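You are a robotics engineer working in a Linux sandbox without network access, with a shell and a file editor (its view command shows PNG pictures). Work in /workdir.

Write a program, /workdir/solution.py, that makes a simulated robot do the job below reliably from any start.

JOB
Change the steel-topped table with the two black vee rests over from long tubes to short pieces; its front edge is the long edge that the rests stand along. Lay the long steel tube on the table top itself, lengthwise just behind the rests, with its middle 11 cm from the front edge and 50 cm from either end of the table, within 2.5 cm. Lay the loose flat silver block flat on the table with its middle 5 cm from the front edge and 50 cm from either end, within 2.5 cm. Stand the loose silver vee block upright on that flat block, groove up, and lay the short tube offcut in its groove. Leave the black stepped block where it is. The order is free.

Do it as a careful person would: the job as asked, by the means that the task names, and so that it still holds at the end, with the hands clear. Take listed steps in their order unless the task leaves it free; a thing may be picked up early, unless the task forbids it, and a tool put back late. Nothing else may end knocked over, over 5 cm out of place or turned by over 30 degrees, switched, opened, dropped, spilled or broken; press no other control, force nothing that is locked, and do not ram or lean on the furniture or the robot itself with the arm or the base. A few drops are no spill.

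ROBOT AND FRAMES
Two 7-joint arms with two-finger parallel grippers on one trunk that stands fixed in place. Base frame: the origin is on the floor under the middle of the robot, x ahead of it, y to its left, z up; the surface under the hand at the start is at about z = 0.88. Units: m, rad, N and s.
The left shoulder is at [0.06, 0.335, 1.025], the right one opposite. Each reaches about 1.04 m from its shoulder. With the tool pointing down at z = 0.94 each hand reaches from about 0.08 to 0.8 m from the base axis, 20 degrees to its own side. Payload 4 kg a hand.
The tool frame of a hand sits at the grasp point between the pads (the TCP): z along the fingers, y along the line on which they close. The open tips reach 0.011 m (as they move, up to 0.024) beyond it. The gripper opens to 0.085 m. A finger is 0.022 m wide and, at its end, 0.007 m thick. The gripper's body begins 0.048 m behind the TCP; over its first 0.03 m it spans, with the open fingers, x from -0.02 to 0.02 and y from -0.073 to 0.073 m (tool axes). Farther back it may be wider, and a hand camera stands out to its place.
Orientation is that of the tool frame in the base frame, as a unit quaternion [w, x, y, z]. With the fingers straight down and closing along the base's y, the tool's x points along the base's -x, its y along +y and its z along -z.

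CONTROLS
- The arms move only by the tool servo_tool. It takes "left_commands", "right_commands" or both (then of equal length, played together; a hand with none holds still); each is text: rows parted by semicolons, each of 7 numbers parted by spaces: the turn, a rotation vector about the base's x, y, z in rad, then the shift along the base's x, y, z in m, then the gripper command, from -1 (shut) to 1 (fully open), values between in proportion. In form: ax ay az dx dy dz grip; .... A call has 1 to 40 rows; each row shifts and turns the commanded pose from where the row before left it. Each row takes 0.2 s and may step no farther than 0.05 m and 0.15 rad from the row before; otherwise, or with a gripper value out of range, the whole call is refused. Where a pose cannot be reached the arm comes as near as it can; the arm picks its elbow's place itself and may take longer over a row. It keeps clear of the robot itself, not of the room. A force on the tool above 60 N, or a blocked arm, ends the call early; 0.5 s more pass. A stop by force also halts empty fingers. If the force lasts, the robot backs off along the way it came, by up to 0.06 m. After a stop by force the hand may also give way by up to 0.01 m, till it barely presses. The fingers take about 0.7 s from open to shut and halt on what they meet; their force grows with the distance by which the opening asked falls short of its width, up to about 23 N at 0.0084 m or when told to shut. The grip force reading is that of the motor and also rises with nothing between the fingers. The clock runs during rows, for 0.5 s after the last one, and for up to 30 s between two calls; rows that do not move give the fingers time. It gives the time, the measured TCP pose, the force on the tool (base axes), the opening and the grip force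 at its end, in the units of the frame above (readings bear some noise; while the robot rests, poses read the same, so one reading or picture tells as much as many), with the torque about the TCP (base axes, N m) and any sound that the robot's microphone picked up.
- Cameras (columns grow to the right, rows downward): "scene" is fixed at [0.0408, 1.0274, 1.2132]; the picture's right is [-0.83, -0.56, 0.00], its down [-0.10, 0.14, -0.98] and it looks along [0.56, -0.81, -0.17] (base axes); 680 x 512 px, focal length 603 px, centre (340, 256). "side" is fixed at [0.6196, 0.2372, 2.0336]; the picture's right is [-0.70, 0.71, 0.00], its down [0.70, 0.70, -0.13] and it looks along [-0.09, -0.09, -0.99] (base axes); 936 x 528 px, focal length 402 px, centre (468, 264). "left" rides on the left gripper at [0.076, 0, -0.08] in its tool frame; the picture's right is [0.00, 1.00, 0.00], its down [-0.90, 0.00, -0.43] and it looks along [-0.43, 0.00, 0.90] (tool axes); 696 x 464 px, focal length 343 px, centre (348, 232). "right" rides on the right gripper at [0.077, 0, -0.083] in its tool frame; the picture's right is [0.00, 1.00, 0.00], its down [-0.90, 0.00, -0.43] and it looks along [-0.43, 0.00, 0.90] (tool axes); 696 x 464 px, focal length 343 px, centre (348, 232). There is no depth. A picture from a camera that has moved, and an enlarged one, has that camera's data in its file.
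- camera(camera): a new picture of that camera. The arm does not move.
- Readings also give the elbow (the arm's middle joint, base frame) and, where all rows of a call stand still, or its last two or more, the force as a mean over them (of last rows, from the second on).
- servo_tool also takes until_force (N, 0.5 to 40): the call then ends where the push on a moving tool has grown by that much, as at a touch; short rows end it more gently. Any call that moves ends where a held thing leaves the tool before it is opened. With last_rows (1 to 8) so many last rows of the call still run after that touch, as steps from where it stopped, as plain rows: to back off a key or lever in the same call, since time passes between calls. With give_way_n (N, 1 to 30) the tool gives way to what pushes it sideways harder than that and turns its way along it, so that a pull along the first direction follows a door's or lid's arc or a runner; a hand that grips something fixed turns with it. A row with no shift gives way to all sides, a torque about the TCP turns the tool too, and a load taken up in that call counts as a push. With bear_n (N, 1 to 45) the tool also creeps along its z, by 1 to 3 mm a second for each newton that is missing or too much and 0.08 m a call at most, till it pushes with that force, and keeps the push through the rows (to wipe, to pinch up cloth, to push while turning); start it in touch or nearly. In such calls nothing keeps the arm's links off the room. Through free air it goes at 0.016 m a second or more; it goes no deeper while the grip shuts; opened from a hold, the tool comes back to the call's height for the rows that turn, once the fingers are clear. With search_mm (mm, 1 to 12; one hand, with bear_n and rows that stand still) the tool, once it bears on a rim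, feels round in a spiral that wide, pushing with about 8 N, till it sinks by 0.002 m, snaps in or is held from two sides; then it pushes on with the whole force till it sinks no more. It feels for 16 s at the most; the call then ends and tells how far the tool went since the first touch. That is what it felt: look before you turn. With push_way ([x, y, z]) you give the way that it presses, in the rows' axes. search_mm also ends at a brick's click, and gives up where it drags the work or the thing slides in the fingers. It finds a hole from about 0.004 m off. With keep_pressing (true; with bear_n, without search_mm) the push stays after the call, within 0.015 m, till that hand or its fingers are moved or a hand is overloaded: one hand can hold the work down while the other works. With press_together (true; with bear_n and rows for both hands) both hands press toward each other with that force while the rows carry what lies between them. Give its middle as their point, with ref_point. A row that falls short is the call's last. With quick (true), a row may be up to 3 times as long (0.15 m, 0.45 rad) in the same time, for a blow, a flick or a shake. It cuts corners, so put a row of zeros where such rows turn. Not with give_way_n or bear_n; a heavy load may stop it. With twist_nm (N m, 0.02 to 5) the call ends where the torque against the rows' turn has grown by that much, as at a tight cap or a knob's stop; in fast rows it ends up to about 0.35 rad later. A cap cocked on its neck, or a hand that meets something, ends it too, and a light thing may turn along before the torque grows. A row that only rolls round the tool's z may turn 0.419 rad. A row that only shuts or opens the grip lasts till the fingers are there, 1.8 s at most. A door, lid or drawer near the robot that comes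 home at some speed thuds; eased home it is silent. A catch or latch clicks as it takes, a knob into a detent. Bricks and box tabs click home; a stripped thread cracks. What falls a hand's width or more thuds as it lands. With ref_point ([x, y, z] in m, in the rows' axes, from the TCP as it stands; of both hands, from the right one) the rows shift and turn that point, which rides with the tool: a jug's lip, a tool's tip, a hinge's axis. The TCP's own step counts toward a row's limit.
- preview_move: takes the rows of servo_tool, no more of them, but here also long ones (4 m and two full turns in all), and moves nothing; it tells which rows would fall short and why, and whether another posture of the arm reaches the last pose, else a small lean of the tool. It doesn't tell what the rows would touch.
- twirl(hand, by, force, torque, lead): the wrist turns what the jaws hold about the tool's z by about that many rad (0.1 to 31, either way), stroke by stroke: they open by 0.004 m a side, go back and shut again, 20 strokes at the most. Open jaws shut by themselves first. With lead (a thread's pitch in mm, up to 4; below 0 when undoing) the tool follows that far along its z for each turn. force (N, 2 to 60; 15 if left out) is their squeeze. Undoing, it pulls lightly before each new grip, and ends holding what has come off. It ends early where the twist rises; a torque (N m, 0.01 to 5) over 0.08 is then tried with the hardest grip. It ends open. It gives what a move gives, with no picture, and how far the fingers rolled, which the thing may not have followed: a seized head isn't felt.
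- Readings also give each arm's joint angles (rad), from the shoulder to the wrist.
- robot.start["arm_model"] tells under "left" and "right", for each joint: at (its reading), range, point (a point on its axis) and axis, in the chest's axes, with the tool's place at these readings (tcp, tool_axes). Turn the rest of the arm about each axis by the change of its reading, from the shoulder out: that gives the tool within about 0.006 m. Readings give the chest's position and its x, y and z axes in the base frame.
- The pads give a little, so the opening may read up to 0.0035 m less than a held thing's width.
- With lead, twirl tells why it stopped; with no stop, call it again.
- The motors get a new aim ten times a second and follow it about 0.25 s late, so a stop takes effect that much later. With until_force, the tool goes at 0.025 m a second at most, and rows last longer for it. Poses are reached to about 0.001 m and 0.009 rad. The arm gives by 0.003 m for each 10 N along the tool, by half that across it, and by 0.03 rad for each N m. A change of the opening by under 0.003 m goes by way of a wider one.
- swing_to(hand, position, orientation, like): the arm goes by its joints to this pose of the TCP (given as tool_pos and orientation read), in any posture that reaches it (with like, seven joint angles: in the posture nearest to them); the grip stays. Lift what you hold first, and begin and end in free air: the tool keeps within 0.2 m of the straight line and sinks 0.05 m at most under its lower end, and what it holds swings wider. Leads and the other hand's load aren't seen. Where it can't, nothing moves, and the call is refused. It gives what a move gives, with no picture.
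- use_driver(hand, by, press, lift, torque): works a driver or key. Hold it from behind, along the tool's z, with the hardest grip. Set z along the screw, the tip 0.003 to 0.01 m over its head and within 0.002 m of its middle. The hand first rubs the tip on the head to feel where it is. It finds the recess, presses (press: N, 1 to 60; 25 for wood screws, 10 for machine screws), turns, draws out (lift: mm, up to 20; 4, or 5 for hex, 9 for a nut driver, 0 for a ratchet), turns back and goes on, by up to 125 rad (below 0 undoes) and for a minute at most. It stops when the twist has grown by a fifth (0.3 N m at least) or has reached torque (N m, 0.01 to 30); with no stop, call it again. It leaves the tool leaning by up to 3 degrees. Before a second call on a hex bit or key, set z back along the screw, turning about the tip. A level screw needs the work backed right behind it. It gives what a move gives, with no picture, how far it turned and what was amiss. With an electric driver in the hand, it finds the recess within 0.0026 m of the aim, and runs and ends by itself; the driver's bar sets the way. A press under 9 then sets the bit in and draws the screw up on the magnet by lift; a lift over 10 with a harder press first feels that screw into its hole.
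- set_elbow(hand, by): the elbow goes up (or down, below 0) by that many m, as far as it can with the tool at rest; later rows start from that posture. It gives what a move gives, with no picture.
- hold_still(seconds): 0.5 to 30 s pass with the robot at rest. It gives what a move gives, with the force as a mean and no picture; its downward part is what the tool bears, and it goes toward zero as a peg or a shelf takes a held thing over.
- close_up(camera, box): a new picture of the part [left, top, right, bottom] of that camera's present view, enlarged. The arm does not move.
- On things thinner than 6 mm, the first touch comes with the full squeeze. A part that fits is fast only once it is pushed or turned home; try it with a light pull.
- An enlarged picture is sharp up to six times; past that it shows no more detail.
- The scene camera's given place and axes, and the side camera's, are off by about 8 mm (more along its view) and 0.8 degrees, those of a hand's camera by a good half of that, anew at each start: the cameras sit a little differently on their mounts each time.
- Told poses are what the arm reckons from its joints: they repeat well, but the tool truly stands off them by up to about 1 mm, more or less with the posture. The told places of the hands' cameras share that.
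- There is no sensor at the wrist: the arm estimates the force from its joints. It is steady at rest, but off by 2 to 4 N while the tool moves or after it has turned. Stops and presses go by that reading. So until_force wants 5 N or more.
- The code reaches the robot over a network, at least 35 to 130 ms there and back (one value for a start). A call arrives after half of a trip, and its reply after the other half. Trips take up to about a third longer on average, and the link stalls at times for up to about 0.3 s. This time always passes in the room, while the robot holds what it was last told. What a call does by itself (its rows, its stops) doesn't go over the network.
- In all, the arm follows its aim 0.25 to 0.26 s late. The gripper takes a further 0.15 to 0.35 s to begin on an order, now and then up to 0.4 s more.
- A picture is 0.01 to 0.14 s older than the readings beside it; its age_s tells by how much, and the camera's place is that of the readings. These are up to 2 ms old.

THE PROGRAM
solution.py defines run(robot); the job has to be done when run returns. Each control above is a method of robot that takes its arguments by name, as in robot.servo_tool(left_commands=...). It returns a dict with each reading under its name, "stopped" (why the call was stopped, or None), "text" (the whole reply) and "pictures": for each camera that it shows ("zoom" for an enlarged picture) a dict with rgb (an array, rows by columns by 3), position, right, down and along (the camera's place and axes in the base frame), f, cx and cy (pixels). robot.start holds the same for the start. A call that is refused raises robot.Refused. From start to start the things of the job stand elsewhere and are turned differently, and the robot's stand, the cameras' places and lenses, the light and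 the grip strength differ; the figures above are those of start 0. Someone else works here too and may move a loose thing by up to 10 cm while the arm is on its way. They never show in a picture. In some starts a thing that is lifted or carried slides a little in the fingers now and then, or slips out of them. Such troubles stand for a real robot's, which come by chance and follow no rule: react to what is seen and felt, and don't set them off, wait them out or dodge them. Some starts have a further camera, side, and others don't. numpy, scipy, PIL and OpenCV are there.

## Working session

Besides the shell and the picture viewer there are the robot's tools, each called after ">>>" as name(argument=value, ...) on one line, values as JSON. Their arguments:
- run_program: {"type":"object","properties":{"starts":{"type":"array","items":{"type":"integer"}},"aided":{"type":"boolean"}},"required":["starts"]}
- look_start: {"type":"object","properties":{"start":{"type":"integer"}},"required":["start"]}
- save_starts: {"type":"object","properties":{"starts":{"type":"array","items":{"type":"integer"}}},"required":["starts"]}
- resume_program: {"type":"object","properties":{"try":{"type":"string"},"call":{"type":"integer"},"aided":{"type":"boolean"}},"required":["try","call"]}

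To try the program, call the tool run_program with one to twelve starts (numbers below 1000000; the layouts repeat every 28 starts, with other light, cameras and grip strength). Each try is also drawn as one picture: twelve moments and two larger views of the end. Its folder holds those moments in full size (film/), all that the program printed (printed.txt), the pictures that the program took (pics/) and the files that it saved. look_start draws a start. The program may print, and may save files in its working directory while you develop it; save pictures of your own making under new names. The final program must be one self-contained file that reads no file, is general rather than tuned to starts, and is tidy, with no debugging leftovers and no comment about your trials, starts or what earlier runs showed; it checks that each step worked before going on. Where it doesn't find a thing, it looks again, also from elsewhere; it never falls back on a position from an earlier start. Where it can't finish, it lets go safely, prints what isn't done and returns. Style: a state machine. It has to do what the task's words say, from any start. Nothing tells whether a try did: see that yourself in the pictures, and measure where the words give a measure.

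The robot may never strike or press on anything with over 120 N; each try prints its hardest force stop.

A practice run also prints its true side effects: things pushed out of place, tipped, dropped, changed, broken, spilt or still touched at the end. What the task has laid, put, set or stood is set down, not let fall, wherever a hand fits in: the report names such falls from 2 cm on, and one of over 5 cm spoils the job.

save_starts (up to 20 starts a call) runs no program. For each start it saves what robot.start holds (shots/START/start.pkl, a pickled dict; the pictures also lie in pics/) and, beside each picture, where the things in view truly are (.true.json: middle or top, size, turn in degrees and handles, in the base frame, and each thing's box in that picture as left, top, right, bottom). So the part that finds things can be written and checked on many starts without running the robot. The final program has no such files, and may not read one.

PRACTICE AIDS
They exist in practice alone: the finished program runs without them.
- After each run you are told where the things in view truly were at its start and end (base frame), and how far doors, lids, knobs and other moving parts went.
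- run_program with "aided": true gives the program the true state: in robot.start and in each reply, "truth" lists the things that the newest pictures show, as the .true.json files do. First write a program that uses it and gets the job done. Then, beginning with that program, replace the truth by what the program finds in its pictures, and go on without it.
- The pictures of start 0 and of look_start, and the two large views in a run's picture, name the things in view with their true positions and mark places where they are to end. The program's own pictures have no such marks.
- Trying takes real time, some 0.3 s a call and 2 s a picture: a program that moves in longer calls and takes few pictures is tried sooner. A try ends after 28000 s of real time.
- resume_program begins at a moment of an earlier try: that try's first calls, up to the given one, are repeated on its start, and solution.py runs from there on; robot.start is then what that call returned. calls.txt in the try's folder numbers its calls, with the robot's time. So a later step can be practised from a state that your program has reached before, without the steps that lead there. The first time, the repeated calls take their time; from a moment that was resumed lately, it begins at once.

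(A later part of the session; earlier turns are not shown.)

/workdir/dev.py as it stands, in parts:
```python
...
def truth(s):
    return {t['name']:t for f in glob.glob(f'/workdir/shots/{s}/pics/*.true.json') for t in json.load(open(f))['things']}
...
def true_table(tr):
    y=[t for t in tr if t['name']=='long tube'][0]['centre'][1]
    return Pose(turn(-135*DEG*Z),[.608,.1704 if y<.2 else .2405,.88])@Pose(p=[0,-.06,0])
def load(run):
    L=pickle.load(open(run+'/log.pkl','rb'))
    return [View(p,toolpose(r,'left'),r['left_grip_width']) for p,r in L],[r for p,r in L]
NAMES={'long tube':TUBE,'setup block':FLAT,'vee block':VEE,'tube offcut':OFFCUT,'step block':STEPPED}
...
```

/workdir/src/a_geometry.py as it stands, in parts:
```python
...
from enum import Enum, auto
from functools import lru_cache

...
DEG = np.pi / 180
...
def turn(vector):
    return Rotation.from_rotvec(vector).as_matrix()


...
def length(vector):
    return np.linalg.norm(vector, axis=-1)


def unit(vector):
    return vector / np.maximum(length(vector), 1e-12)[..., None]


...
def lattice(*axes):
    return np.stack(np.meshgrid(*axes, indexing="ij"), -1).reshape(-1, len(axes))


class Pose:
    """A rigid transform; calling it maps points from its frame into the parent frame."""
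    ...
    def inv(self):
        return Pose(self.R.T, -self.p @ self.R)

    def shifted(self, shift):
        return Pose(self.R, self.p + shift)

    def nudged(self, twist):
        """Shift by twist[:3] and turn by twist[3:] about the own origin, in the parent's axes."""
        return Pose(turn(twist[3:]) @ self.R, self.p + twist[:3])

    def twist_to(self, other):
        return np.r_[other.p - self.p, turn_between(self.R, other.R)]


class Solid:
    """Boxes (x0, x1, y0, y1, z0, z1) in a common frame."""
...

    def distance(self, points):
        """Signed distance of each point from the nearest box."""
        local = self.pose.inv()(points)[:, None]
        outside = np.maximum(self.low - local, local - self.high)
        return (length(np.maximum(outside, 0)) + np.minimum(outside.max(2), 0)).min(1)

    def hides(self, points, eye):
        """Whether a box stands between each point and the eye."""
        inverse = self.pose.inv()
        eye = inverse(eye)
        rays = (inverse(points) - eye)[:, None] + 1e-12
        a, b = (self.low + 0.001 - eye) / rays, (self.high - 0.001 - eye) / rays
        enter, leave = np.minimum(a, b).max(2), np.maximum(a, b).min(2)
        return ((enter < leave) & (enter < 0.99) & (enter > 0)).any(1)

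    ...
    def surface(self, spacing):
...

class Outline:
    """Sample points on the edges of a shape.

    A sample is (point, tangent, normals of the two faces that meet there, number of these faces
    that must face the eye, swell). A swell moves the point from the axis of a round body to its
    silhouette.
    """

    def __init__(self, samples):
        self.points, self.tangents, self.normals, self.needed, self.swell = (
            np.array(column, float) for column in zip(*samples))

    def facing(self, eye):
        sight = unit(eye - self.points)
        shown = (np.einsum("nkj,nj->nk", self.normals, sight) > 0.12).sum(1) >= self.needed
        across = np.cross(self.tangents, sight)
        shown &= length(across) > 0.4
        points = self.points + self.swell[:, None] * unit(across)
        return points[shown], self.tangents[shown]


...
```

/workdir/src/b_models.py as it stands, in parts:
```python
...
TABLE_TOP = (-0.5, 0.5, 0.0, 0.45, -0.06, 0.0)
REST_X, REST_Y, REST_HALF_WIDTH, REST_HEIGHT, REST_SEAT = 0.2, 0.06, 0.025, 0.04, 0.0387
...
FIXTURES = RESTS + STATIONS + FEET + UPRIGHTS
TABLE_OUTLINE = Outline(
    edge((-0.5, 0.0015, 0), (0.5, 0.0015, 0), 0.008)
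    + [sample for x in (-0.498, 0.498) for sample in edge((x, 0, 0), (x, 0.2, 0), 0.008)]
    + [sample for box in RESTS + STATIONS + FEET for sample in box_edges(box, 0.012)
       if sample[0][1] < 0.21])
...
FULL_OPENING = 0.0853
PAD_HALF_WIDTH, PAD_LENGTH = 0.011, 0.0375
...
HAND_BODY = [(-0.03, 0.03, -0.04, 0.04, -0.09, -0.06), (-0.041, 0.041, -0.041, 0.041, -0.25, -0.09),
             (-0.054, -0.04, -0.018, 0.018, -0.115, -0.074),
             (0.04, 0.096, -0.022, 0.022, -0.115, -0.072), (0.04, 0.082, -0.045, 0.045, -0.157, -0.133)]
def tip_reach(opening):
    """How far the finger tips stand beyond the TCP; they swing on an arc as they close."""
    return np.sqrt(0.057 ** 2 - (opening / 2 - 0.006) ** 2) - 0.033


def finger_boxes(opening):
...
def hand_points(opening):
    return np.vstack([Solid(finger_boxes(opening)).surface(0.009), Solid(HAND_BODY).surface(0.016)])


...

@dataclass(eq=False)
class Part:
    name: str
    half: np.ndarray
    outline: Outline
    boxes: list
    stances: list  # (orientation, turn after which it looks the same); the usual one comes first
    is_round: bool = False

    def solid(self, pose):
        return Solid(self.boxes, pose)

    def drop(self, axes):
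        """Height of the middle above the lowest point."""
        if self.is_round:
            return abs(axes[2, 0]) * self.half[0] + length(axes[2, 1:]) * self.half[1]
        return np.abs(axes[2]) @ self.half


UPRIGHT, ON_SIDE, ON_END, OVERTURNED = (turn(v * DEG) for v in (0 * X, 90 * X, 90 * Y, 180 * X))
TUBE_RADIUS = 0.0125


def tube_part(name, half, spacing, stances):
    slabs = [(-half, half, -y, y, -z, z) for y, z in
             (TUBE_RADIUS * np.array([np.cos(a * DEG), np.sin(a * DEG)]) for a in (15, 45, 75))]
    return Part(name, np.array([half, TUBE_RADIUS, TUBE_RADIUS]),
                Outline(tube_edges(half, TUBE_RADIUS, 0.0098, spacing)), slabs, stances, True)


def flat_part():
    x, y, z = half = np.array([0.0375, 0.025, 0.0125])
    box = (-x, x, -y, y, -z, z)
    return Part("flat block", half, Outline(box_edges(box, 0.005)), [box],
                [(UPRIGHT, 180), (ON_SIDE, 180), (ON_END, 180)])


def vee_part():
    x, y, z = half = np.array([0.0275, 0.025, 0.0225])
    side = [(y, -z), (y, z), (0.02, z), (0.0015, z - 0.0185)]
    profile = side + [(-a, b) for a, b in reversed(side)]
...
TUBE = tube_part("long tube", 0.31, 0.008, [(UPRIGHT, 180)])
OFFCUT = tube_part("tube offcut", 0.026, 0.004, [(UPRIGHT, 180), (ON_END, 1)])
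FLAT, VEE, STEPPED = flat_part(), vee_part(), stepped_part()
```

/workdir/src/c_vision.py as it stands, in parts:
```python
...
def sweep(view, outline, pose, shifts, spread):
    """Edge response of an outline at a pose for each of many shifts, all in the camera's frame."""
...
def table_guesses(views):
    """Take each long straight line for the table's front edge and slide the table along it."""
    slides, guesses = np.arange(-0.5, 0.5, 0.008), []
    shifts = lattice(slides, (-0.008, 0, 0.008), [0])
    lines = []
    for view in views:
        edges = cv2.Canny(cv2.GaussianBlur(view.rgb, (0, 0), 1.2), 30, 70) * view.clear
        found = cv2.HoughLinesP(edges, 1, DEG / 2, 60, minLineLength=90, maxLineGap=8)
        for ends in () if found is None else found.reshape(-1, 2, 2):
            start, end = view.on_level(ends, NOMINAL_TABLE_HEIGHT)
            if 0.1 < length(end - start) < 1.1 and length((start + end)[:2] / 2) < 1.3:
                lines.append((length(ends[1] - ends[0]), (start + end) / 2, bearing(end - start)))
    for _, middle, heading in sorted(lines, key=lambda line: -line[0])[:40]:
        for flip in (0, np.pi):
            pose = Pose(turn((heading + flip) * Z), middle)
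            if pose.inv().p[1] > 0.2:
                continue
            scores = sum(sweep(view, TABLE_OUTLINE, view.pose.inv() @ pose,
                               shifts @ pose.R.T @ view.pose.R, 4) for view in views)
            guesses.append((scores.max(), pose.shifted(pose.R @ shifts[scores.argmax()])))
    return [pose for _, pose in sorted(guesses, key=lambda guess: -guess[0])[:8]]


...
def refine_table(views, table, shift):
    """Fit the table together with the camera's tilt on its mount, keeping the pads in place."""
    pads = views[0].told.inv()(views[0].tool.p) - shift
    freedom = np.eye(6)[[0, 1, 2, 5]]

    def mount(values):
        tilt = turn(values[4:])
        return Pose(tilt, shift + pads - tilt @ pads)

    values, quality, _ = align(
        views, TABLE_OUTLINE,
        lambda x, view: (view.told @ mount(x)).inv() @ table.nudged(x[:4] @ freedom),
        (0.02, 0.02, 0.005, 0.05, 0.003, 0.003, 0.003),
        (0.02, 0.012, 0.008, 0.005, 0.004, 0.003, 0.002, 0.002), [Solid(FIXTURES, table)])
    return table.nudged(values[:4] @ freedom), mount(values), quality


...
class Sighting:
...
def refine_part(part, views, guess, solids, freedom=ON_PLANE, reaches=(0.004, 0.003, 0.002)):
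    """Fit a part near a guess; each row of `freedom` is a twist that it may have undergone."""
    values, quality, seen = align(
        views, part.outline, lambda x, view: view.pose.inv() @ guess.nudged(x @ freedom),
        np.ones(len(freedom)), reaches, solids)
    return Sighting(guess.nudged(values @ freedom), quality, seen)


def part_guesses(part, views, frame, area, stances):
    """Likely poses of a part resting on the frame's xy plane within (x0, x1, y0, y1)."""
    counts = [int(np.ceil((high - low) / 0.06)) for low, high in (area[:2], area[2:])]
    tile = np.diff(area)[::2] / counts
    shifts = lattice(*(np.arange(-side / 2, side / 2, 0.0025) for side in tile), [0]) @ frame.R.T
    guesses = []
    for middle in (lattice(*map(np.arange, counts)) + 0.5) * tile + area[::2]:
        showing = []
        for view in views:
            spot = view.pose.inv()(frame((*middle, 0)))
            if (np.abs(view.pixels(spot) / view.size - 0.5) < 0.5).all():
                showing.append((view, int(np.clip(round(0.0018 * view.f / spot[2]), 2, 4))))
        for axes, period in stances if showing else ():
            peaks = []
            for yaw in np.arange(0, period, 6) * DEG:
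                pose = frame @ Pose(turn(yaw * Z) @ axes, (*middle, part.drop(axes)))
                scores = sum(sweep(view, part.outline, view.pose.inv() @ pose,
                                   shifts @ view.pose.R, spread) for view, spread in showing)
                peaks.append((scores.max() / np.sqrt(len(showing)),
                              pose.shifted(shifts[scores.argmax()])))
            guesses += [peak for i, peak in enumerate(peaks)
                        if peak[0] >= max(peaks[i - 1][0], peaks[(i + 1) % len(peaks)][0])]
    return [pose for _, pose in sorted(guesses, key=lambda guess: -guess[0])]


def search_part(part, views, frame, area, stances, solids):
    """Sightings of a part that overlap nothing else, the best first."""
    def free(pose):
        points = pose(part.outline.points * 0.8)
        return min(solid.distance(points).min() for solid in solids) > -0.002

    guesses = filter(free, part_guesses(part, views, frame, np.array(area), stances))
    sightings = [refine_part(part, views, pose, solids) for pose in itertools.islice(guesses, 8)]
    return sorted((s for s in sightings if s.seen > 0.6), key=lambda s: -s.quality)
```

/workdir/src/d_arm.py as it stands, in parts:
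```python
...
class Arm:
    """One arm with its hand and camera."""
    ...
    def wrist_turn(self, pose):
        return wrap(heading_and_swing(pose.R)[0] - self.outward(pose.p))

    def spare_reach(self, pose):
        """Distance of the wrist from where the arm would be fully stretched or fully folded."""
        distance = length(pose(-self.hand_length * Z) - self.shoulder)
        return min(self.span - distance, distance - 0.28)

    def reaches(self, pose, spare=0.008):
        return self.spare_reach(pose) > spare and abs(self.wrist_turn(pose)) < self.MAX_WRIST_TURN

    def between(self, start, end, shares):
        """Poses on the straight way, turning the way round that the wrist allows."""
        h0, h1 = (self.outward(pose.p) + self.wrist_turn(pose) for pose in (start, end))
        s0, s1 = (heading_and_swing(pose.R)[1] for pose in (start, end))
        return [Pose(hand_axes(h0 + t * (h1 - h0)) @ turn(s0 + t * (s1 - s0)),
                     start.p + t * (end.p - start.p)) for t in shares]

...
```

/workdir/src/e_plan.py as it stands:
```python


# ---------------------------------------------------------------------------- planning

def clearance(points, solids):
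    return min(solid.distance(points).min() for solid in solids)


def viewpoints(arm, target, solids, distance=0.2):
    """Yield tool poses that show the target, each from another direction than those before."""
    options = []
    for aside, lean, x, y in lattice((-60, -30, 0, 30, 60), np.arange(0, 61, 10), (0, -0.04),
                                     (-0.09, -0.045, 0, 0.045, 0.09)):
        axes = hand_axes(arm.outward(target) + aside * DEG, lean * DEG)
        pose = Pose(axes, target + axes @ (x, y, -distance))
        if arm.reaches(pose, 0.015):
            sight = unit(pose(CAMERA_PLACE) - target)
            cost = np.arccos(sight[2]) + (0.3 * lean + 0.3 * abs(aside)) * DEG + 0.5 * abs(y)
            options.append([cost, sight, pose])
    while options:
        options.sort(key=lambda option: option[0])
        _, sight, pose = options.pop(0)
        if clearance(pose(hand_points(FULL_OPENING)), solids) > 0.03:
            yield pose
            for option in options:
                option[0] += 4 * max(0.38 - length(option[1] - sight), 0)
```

```bash
cd /workdir; python3 - <<'E'
s=open('src/c_vision.py').read()
s=s.replace('''@dataclass
class Match:''','''def best_shift(views, outline, pose, shifts, spread):
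    """The highest response over all views, and the shifted pose that gives it."""
    scores = sum(sweep(view, outline, view.pose.inv() @ pose, shifts @ view.pose.R, spread)
                 for view in views)
    return scores.max(), pose.shifted(shifts[scores.argmax()])


def ranked(guesses):
    return [pose for _, pose in sorted(guesses, key=lambda guess: -guess[0])]


@dataclass
class Match:''')
s=s.replace('''            if pose.inv().p[1] > 0.2:
                continue
            scores = sum(sweep(view, TABLE_OUTLINE, view.pose.inv() @ pose,
                               shifts @ pose.R.T @ view.pose.R, 4) for view in views)
            guesses.append((scores.max(), pose.shifted(pose.R @ shifts[scores.argmax()])))
    return [pose for _, pose in sorted(guesses, key=lambda guess: -guess[0])[:8]]
''','''            if pose.inv().p[1] < 0.2:
                guesses.append(best_shift(views, TABLE_OUTLINE, pose, shifts @ pose.R.T, 4))
    return ranked(guesses)[:8]
''')
s=s.replace("    return [pose for _, pose in sorted(guesses, key=lambda guess: -guess[0])]\n\n\ndef search_part","    return ranked(guesses)\n\n\ndef search_part")
s=s.replace('''    freedom = np.eye(6)[[0, 1, 2, 5]]

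    def mount''','''    freedom, steps = np.eye(6)[[0, 1, 2, 5]], np.arange(-0.027, 0.028, 0.003)
    shifts = lattice(steps, steps, (-0.005, 0, 0.005))
    table = ranked(best_shift(views, TABLE_OUTLINE, table @ Pose(turn(yaw * Z)), shifts, 3)
                   for yaw in np.arange(-1.2, 1.3, 0.3) * DEG)[0]

    def mount''')
s=s.replace("(0.02, 0.012, 0.008, 0.005, 0.004, 0.003, 0.002, 0.002), [Solid","(0.006, 0.005, 0.004, 0.003, 0.003, 0.002, 0.002, 0.002), [Solid")
s+='''

def search_tube(views, table, solids):
    """Sightings of the long tube, which can only lie about lengthwise, the best first."""
    shifts = lattice(np.arange(-0.15, 0.151, 0.004), np.arange(0, 0.15, 0.003), [0]) @ table.R.T
    freedom = np.kron(np.eye(2), table.R.T)[[0, 1, 2, 4, 5]] * 0.01
    sightings = []
    for height in (REST_SEAT, 0.028, TUBE_RADIUS):
        guess = ranked(best_shift(views, TUBE.outline, table @ Pose(turn(yaw * Z), height * Z),
                                  shifts, 3) for yaw in np.arange(-2, 3) * DEG)[0]
        sightings.append(refine_part(TUBE, views, guess, solids, freedom,
                                     (0.006, 0.005, 0.004, 0.003, 0.002, 0.002)))
    return sorted((s for s in sightings if s.seen > 0.6), key=lambda s: -s.quality)


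def find_in_hand(part, view, expected):
    """Sighting of a held part, which can slide along the pads and pivot between them."""
    x, y, z = view.tool.R.T
    freedom = np.array([np.r_[0.004 * x, 0, 0, 0], np.r_[0.0003 * y, 0, 0, 0],
                        np.r_[0.004 * z, 0, 0, 0], np.r_[0, 0, 0, 0.1 * y]])
    pivots = np.arange(-32, 33, 4) * DEG
    if part.is_round and abs(y @ expected.R[:, 0]) > 0.9:
        freedom, pivots = freedom[:3], [0]
    steps = np.arange(-0.018, 0.0181, 0.001)
    shifts = lattice(steps, [0], steps) @ view.tool.R.T
    guesses = ranked(best_shift([view], part.outline, expected.nudged(np.r_[0, 0, 0, pivot * y]),
                                shifts, 4) for pivot in pivots)
    sightings = [refine_part(part, [view], guess, (), freedom, (0.003, 0.002, 0.0015))
                 for guess in [expected] + guesses[:3]]
    return max(sightings, key=lambda s: s.quality - 5 * length(s.pose.p - expected.p))
'''
open('src/c_vision.py','w').write(s)
s=open('src/b_models.py').read()
s=s.replace('''    return np.vstack([Solid(finger_boxes(opening)).surface(0.009), Solid(HAND_BODY).surface(0.016)])
''','''    fingers = finger_boxes(opening)
    return np.vstack([Solid(fingers[:4]).surface(0.0045), Solid(fingers[4:]).surface(0.011),
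                      Solid(HAND_BODY).surface(0.016)])
''')
s=s.replace('''    def drop(self, axes):''','''    @cached_property
    def points(self):
        return Solid(self.boxes).surface(max(0.008, self.half[0] / 20))

    def drop(self, axes):''')
open('src/b_models.py','w').write(s)
s=open('src/a_geometry.py').read()
s=s.replace("import lru_cache","import cached_property, lru_cache")
a=s.index('    def distance(self');b=s.index('    def hides(')
s=s[:a]+'''    def distance(self, points, limit=0.04):
        """Least signed distance of the points from the boxes, up to a limit."""
        local, least = self.pose.inv()(points), limit
        near = ((self.low < local.max(0) + limit) & (self.high > local.min(0) - limit)).all(1)
        for low, high in zip(self.low[near], self.high[near]):
            outside = np.maximum(low - local, local - high)
            depth = outside.max(1).min()
            if depth < least:
                least = depth if depth < 0 else min(least, length(np.maximum(outside, 0)).min())
        return least

'''+s[b:]
s=s.replace('''class Outline:''','''def clearance(points, solids):
    return min(solid.distance(points) for solid in solids)


class Outline:''')
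open('src/a_geometry.py','w').write(s)
s=open('src/c_vision.py').read()
s=s.replace('''    def free(pose):
        points = pose(part.outline.points * 0.8)
        return min(solid.distance(points).min() for solid in solids) > -0.002

    guesses = filter(free, part_guesses(part, views, frame, np.array(area), stances))
''','''    guesses = (pose for pose in part_guesses(part, views, frame, np.array(area), stances)
               if clearance(pose(0.8 * part.points), solids) > -0.002)
''')
open('src/c_vision.py','w').write(s)
s=open('src/e_plan.py').read()
s=s.replace('''def clearance(points, solids):
    return min(solid.distance(points).min() for solid in solids)


''','')
s+='''

@dataclass
class Grasp:
    hold: Pose  # the tool in the part's frame
    width: float
    cost: float
    opening: float = FULL_OPENING

    @property
    def loose(self):
        return min(self.width + 0.007, FULL_OPENING)


@dataclass
class Plan:
    part: Part
    start: Pose
    goal: Pose
    grasp: Grasp


def hover(tool):
    """The pose backed off along the fingers from which the hand sees what it is about to take."""
    return tool @ Pose(p=-0.07 / max(-tool.R[2, 2], 0.65) * Z)


def sweep_in(tool, opening):
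    """Points of the hand on its way in along the fingers."""
    return tool(np.vstack([hand_points(opening) - back * Z for back in (0, 0.025, 0.055)]))


def grasps(part, pose):
    """Ways to pinch a part with the middle of the contact plumb over its centre of mass."""
    lies = part.is_round and abs(pose.R[2, 0]) < 0.7
    if lies:
        pinches = [(pose.R[:, 0], 2 * part.half[0], 0),
                   (unit(np.cross(Z, pose.R[:, 0])), 2 * TUBE_RADIUS, 0.8)]
    elif part.is_round:
        pinches = [(pose.R @ turn(a * DEG * X) @ Y, 2 * TUBE_RADIUS, 0) for a in range(0, 180, 30)]
    else:
        pinches = [(axis, 2 * half, 8 * half) for axis, half in zip(pose.R.T, part.half)]
    leans, slides = np.arange(-60, 61, 7.5) * DEG, (0, -0.006, 0.006)
    if part is TUBE:
        leans, slides = [0], [0]
    for (axis, width, cost), sign, lean in itertools.product(pinches, (-1, 1), leans):
        if width > FULL_OPENING - 0.008 or abs(axis[2]) > 0.72:
            continue
        y = sign * axis
        level = unit(np.cross(y, -Z))
        x = turn(lean * y) @ level
        z = np.cross(x, y)
        if z[2] > -0.45:
            continue
        corner = PAD_HALF_WIDTH * abs(x[2]) + (width / 2 + 0.012) * abs(y[2])
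        deepest = min((part.drop(pose.R) - corner - 0.0035) / -z[2], 0.013,
                      0.043 - np.abs(z @ pose.R) @ part.half)
        for spare, slide in itertools.product((0, 0.004), slides):
            sink = deepest - spare
            if sink < (0.002 if part.is_round else -0.004):
                continue
            covered = min(part.drop(pose.R) / -z[2], PAD_LENGTH - sink)
            middle = 0 if part.is_round else (covered - sink) / 2
            tcp = (pose.p + (sink - tip_reach(width)) * z + (middle * (z @ level) + slide) * level)
            yield Grasp(pose.inv() @ Pose(np.column_stack([x, y, z]), tcp), width,
                        cost + 1.2 * lean ** 2 + 50 * spare + 80 * abs(slide))


def open_grasps(arm, part, pose, obstacles, top):
    """The grasps that the hand can get into, each with the opening that leaves most room."""
    for grasp in grasps(part, pose):
        tool = pose @ grasp.hold
        if not all(map(arm.reaches, (tool, hover(tool), tool.shifted(0.04 * Z)))):
            continue
        if top.distance(tool(hand_points(grasp.width))) < 0.002:
            continue
        openings = {min(grasp.width + gap, FULL_OPENING) for gap in (0.008, 0.014, 0.022)}
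        room, grasp.opening = max(
            (min(clearance(sweep_in(tool, opening), obstacles), (opening - grasp.width) / 2), opening)
            for opening in openings)
        if room > 0.001:
            grasp.cost += 0.005 / room
            yield grasp


def release_lift(tool, grasp, obstacles, supports):
    """How far above its seat the part must be let go for the fingers to fit, or None."""
    closed = tool(hand_points(grasp.width))
    for lift in np.arange(0, 0.0121, 0.002):
        opened = sweep_in(tool.shifted(lift * Z), grasp.loose)
        if clearance(np.vstack([closed + lift * Z, opened]), supports) > 0.0012:
            return lift if clearance(opened, obstacles) > 0.002 else None
    return None


def clear_way(arm, way, points, solids, room):
    """Whether points that ride on the tool keep their distance, and the arm reaches all along."""
    for start, end in zip(way, way[1:]):
        twist = start.twist_to(end)
        count = int(length(twist[:3]) / 0.015 + length(twist[3:]) / 0.15) + 2
        for pose in arm.between(start, end, np.linspace(0, 1, count)):
            if arm.spare_reach(pose) < 0.003 or clearance(pose(points), solids) < room:
                return False
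    return True


def carry_way(arm, part, grasp, start, end, table, solids):
    """Tool poses that lift a part, and take it over the table to above where it is set down."""
    points = np.vstack([hand_points(grasp.width), grasp.hold.inv()(part.points)])
    route = [start, end]
    if length(end.p - start.p) > 0.15:
        via = Pose(arm.between(start, end, [0.5])[0].R, start.p + 0.3 * (end.p - start.p))
        aside = REST_Y - table.inv()(via(grasp.hold.inv().p))[1]
        route.insert(1, via.shifted(aside * table.R[:, 1]))
    routes = [route, [start, Pose(start.R, (start.p + end.p) / 2), end]]
    lowest = max(start.p[2], end.p[2]) + 0.02
    for room, height, route in itertools.product(
            (0.012, 0.005), lowest + np.arange(0, 0.07, 0.008), routes):
        way = [Pose(pose.R, (*pose.p[:2], height)) for pose in route]
        tight = min(clearance(pose(hand_points(grasp.width)), solids) for pose in (way[0], way[-1]))
        if tight > 0.002 and clear_way(arm, way, points, solids, min(room, max(tight, 0.004) - 0.001)):
            return way
    return None


def plans(arm, part, start, goals, table, obstacles, supports):
    """Yield ways to bring a part to one of its (pose, cost) goals, the best first.

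    `supports` are the table top and the parts that it is to rest on.
    """
    solids = obstacles + supports
    choices = open_grasps(arm, part, start, obstacles + supports[1:], supports[0])
    pairs = []
    for grasp, (goal, cost) in itertools.product(choices, goals):
        pick, place = start @ grasp.hold, goal @ grasp.hold
        if place.R[2, 2] < -0.45 and arm.reaches(place) and arm.reaches(hover(place)):
            twist = arm.wrist_turn(place)
            cost += (grasp.cost + 0.15 * abs(twist - arm.wrist_turn(pick)) + 0.05 * twist ** 2
                     + 1 + place.R[2, 2])
            pairs.append((cost, grasp, goal))
    for _, grasp, goal in sorted(pairs, key=lambda pair: pair[0])[:400]:
        lift = release_lift(goal @ grasp.hold, grasp, obstacles, supports)
        if lift is None or (lift > 0 and part is not OFFCUT):
            continue
        goal = goal.shifted(lift * Z)
        if carry_way(arm, part, grasp, start @ grasp.hold, goal @ grasp.hold, table, solids):
            yield Plan(part, start, goal, grasp)
'''
open('src/e_plan.py','w').write(s)
E
cat > t11.py <<'E'
from dev import *
class R: pass
for s in map(int,sys.argv[1:]) if sys.argv[1:] else range(28):
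    r=R();r.start=pickle.load(open(f'shots/{s}/start.pkl','rb'));tr=truth(s);T=true_table(tr.values());arm=Arm(r,'left')
    P={NAMES[n]:Pose(turn(t['yaw']*DEG*Z),[*t['centre'][:2],.88+NAMES[n].half[2]]) for n,t in tr.items() if n in NAMES}
    P[TUBE]=T@Pose(p=[0,.0975,.0125]);P[STEPPED]=T@Pose(p=[-.46,.05,.025]);o=f'{s}'
    for part,under in((FLAT,[]),(VEE,[FLAT]),(OFFCUT,[FLAT,VEE])):
        t=time.time()
        if part is FLAT: G=[(T@Pose(turn(k*90*DEG*Z),[0,y,.0125]),30*(.05-y)) for k in range(4) for y in(.05,.042,.039)]
        elif part is VEE: G=[(P[FLAT]@Pose(turn(k*90*DEG*Z),[0,0,.035]),0) for k in range(4)];G=[(g,.5*abs(g.R[:,0]@T.R[:,0])) for g,c in G]
        else: G=[(P[VEE]@Pose(turn(k*np.pi*Z),[0,0,.0202]),0) for k in range(2)]
        p=next(plans(arm,part,P[part],G,T,[Solid(FIXTURES,T)]+[q.solid(P[q]) for q in P if q is not part and q not in under],[Solid(TABLE_TOP,T)]+[q.solid(P[q]) for q in under]),None)
        if p is None: o+=' NONE';P[part]=G[0][0];continue
        g=p.grasp;a=p.start@g.hold;b=p.goal@g.hold;P[part]=p.goal
        w=carry_way(arm,part,g,a,b,T,[Solid(FIXTURES+[TABLE_TOP],T)]+[q.solid(P[q]) for q in P if q is not part])
        o+=f' | w{g.width*1e3:.0f}/{g.opening*1e3:.0f} l{np.arcsin(a.R[2,0])/DEG:.0f} c{g.cost:.1f} wr{arm.wrist_turn(a)/DEG:.0f}>{arm.wrist_turn(b)/DEG:.0f} {(T.inv()(p.goal.p)[1:]*1e3).round()} up{(w[0].p[2]-a.p[2])*1e3:.0f} {time.time()-t:.0f}s'
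    print(o)
E
python3 t11.py
```

```text
0 | w75/85 l38 c1.8 wr31>-29 [50. 12.] up52 1s | w55/77 l30 c1.0 wr-39>-119 [50. 47.] up85 4s | w52/74 l22 c0.6 wr3>62 [50. 68.] up83 2s
1 | w75/85 l30 c1.6 wr33>-37 [50. 12.] up52 1s | w55/69 l15 c1.4 wr-29>54 [50. 47.] up93 4s NONE
2 | w75/85 l22 c1.5 wr16>-30 [50. 12.] up52 1s | w55/77 l22 c1.1 wr12>61 [50. 47.] up53 4s | w52/74 l0 c0.5 wr31>61 [50. 72.] up87 2s
3 | w50/72 l45 c1.4 wr-53>-30 [50. 12.] up52 1s | w50/72 l15 c0.9 wr-77>-29 [50. 47.] up77 4s | w52/74 l30 c0.9 wr21>61 [50. 68.] up123 2s
4 | w75/85 l30 c1.6 wr0>-29 [50. 12.] up60 1s | w50/58 l45 c2.2 wr29>-29 [50. 47.] up45 4s | w52/74 l0 c0.5 wr9>61 [50. 72.] up87 2s
5 | w50/72 l37 c1.2 wr55>-29 [50. 12.] up52 1s | w55/77 l38 c1.5 wr-7>-29 [50. 47.] up45 3s | w52/66 l0 c0.7 wr-5>-29 [50. 72.] up79 2s
6 | w75/85 l22 c1.5 wr-4>-37 [50. 12.] up52 1s | w55/77 l22 c1.1 wr20>54 [50. 47.] up61 4s | w52/74 l0 c0.5 wr4>54 [50. 72.] up87 2s
7 | w75/85 l30 c1.6 wr33>-37 [50. 12.] up52 1s | w50/72 l0 c0.7 wr-112>-36 [50. 47.] up61 5s | w52/74 l0 c0.5 wr-5>54 [50. 72.] up87 2s
8 | w75/85 l30 c1.6 wr-25>-29 [50. 12.] up60 1s | w55/77 l23 c1.1 wr15>61 [50. 47.] up61 4s | w52/66 l-15 c0.8 wr111>61 [50. 70.] up101 2s
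9 | w75/85 l30 c1.6 wr33>-36 [50. 12.] up52 1s | w50/72 l15 c0.7 wr7>-36 [50. 47.] up53 3s | w52/74 l0 c0.5 wr98>54 [50. 72.] up95 2s
10 | w75/85 l30 c1.6 wr13>-36 [50. 12.] up52 1s | w55/69 l7 c1.4 wr-14>55 [50. 47.] up61 4s | w52/74 l0 c0.5 wr23>54 [50. 72.] up87 2s
11 | w75/85 l30 c1.6 wr-3>-29 [50. 12.] up60 1s | w50/64 l-15 c1.2 wr-80>-29 [50. 47.] up101 3s | w52/74 l23 c0.8 wr6>61 [50. 68.] up75 2s
12 | w75/85 l30 c1.6 wr34>-29 [50. 12.] up52 1s | w55/77 l37 c1.2 wr9>-29 [50. 47.] up45 4s | w52/74 l0 c0.5 wr10>-29 [50. 72.] up79 2s
13 | w50/72 l30 c1.0 wr1>-36 [50. 12.] up52 1s | w50/72 l15 c0.7 wr-65>-36 [50. 47.] up53 4s | w52/74 l0 c0.5 wr85>54 [50. 72.] up87 2s
14 | w50/72 l22 c0.8 wr22>-29 [50. 12.] up52 1s | w55/77 l37 c1.2 wr3>-29 [50. 47.] up45 4s | w52/74 l8 c0.5 wr-84>-29 [50. 72.] up95 2s
15 | w50/72 l37 c1.2 wr43>-30 [50. 12.] up52 1s | w55/77 l-15 c0.8 wr117>60 [50. 47.] up45 3s | w52/66 l23 c0.9 wr-40>61 [50. 68.] up83 2s
16 | w75/85 l30 c1.6 wr-2>-29 [50. 12.] up60 1s | w50/72 l7 c0.7 wr-37>-29 [50. 47.] up53 4s | w52/74 l0 c0.5 wr10>61 [50. 72.] up87 2s
17 | w75/85 l38 c1.8 wr33>-36 [50. 12.] up52 1s | w50/72 l15 c0.7 wr-53>-36 [50. 47.] up53 4s | w52/74 l0 c0.5 wr102>54 [50. 72.] up95 2s
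18 | w75/85 l30 c1.6 wr36>-36 [50. 12.] up52 1s | w50/72 l22 c0.8 wr15>-36 [50. 47.] up53 3s | w52/74 l0 c0.5 wr4>54 [50. 72.] up87 2s
19 | w75/85 l23 c1.5 wr7>-36 [50. 12.] up60 1s | w55/69 l30 c1.5 wr2>-126 [50. 47.] up61 4s | w52/74 l0 c0.5 wr4>54 [50. 72.] up87 2s
20 | w50/72 l30 c1.0 wr-27>-37 [50. 12.] up52 1s | w50/72 l30 c1.0 wr-21>-36 [50. 47.] up45 4s | w52/74 l0 c0.5 wr117>54 [50. 72.] up95 2s
21 | w50/72 l45 c1.4 wr-52>-29 [50. 12.] up52 1s | w50/58 l-15 c1.7 wr107>-29 [50. 47.] up101 4s | w52/74 l-7 c0.5 wr-118>-119 [50. 72.] up87 1s
22 | w50/72 l38 c1.6 wr-51>-30 [50. 12.] up52 1s | w55/77 l15 c0.8 wr10>61 [50. 47.] up61 4s NONE
23 | w50/72 l30 c1.0 wr33>-36 [50. 12.] up60 1s | w55/77 l15 c1.0 wr8>54 [50. 47.] up61 4s | w52/74 l0 c0.5 wr4>54 [50. 72.] up87 2s
24 | w50/72 l30 c1.0 wr38>-30 [50. 12.] up60 1s | w55/77 l30 c1.0 wr-23>-119 [50. 47.] up85 4s | w52/74 l0 c0.5 wr-1>61 [50. 72.] up87 2s
25 | w50/72 l30 c1.0 wr33>-30 [50. 12.] up60 1s | w50/72 l38 c1.2 wr49>-29 [50. 47.] up45 4s | w52/74 l15 c0.5 wr-2>61 [50. 70.] up85 2s
26 | w75/85 l30 c1.6 wr20>-29 [50. 12.] up52 1s | w50/72 l15 c0.8 wr-102>-29 [50. 47.] up61 4s | w52/74 l22 c0.6 wr40>62 [50. 68.] up83 2s
27 | w50/72 l30 c1.0 wr-24>-36 [50. 12.] up60 1s | w50/72 l22 c1.0 wr-17>-36 [50. 47.] up45 4s | w52/74 l0 c0.5 wr4>54 [50. 72.] up87 2s
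```

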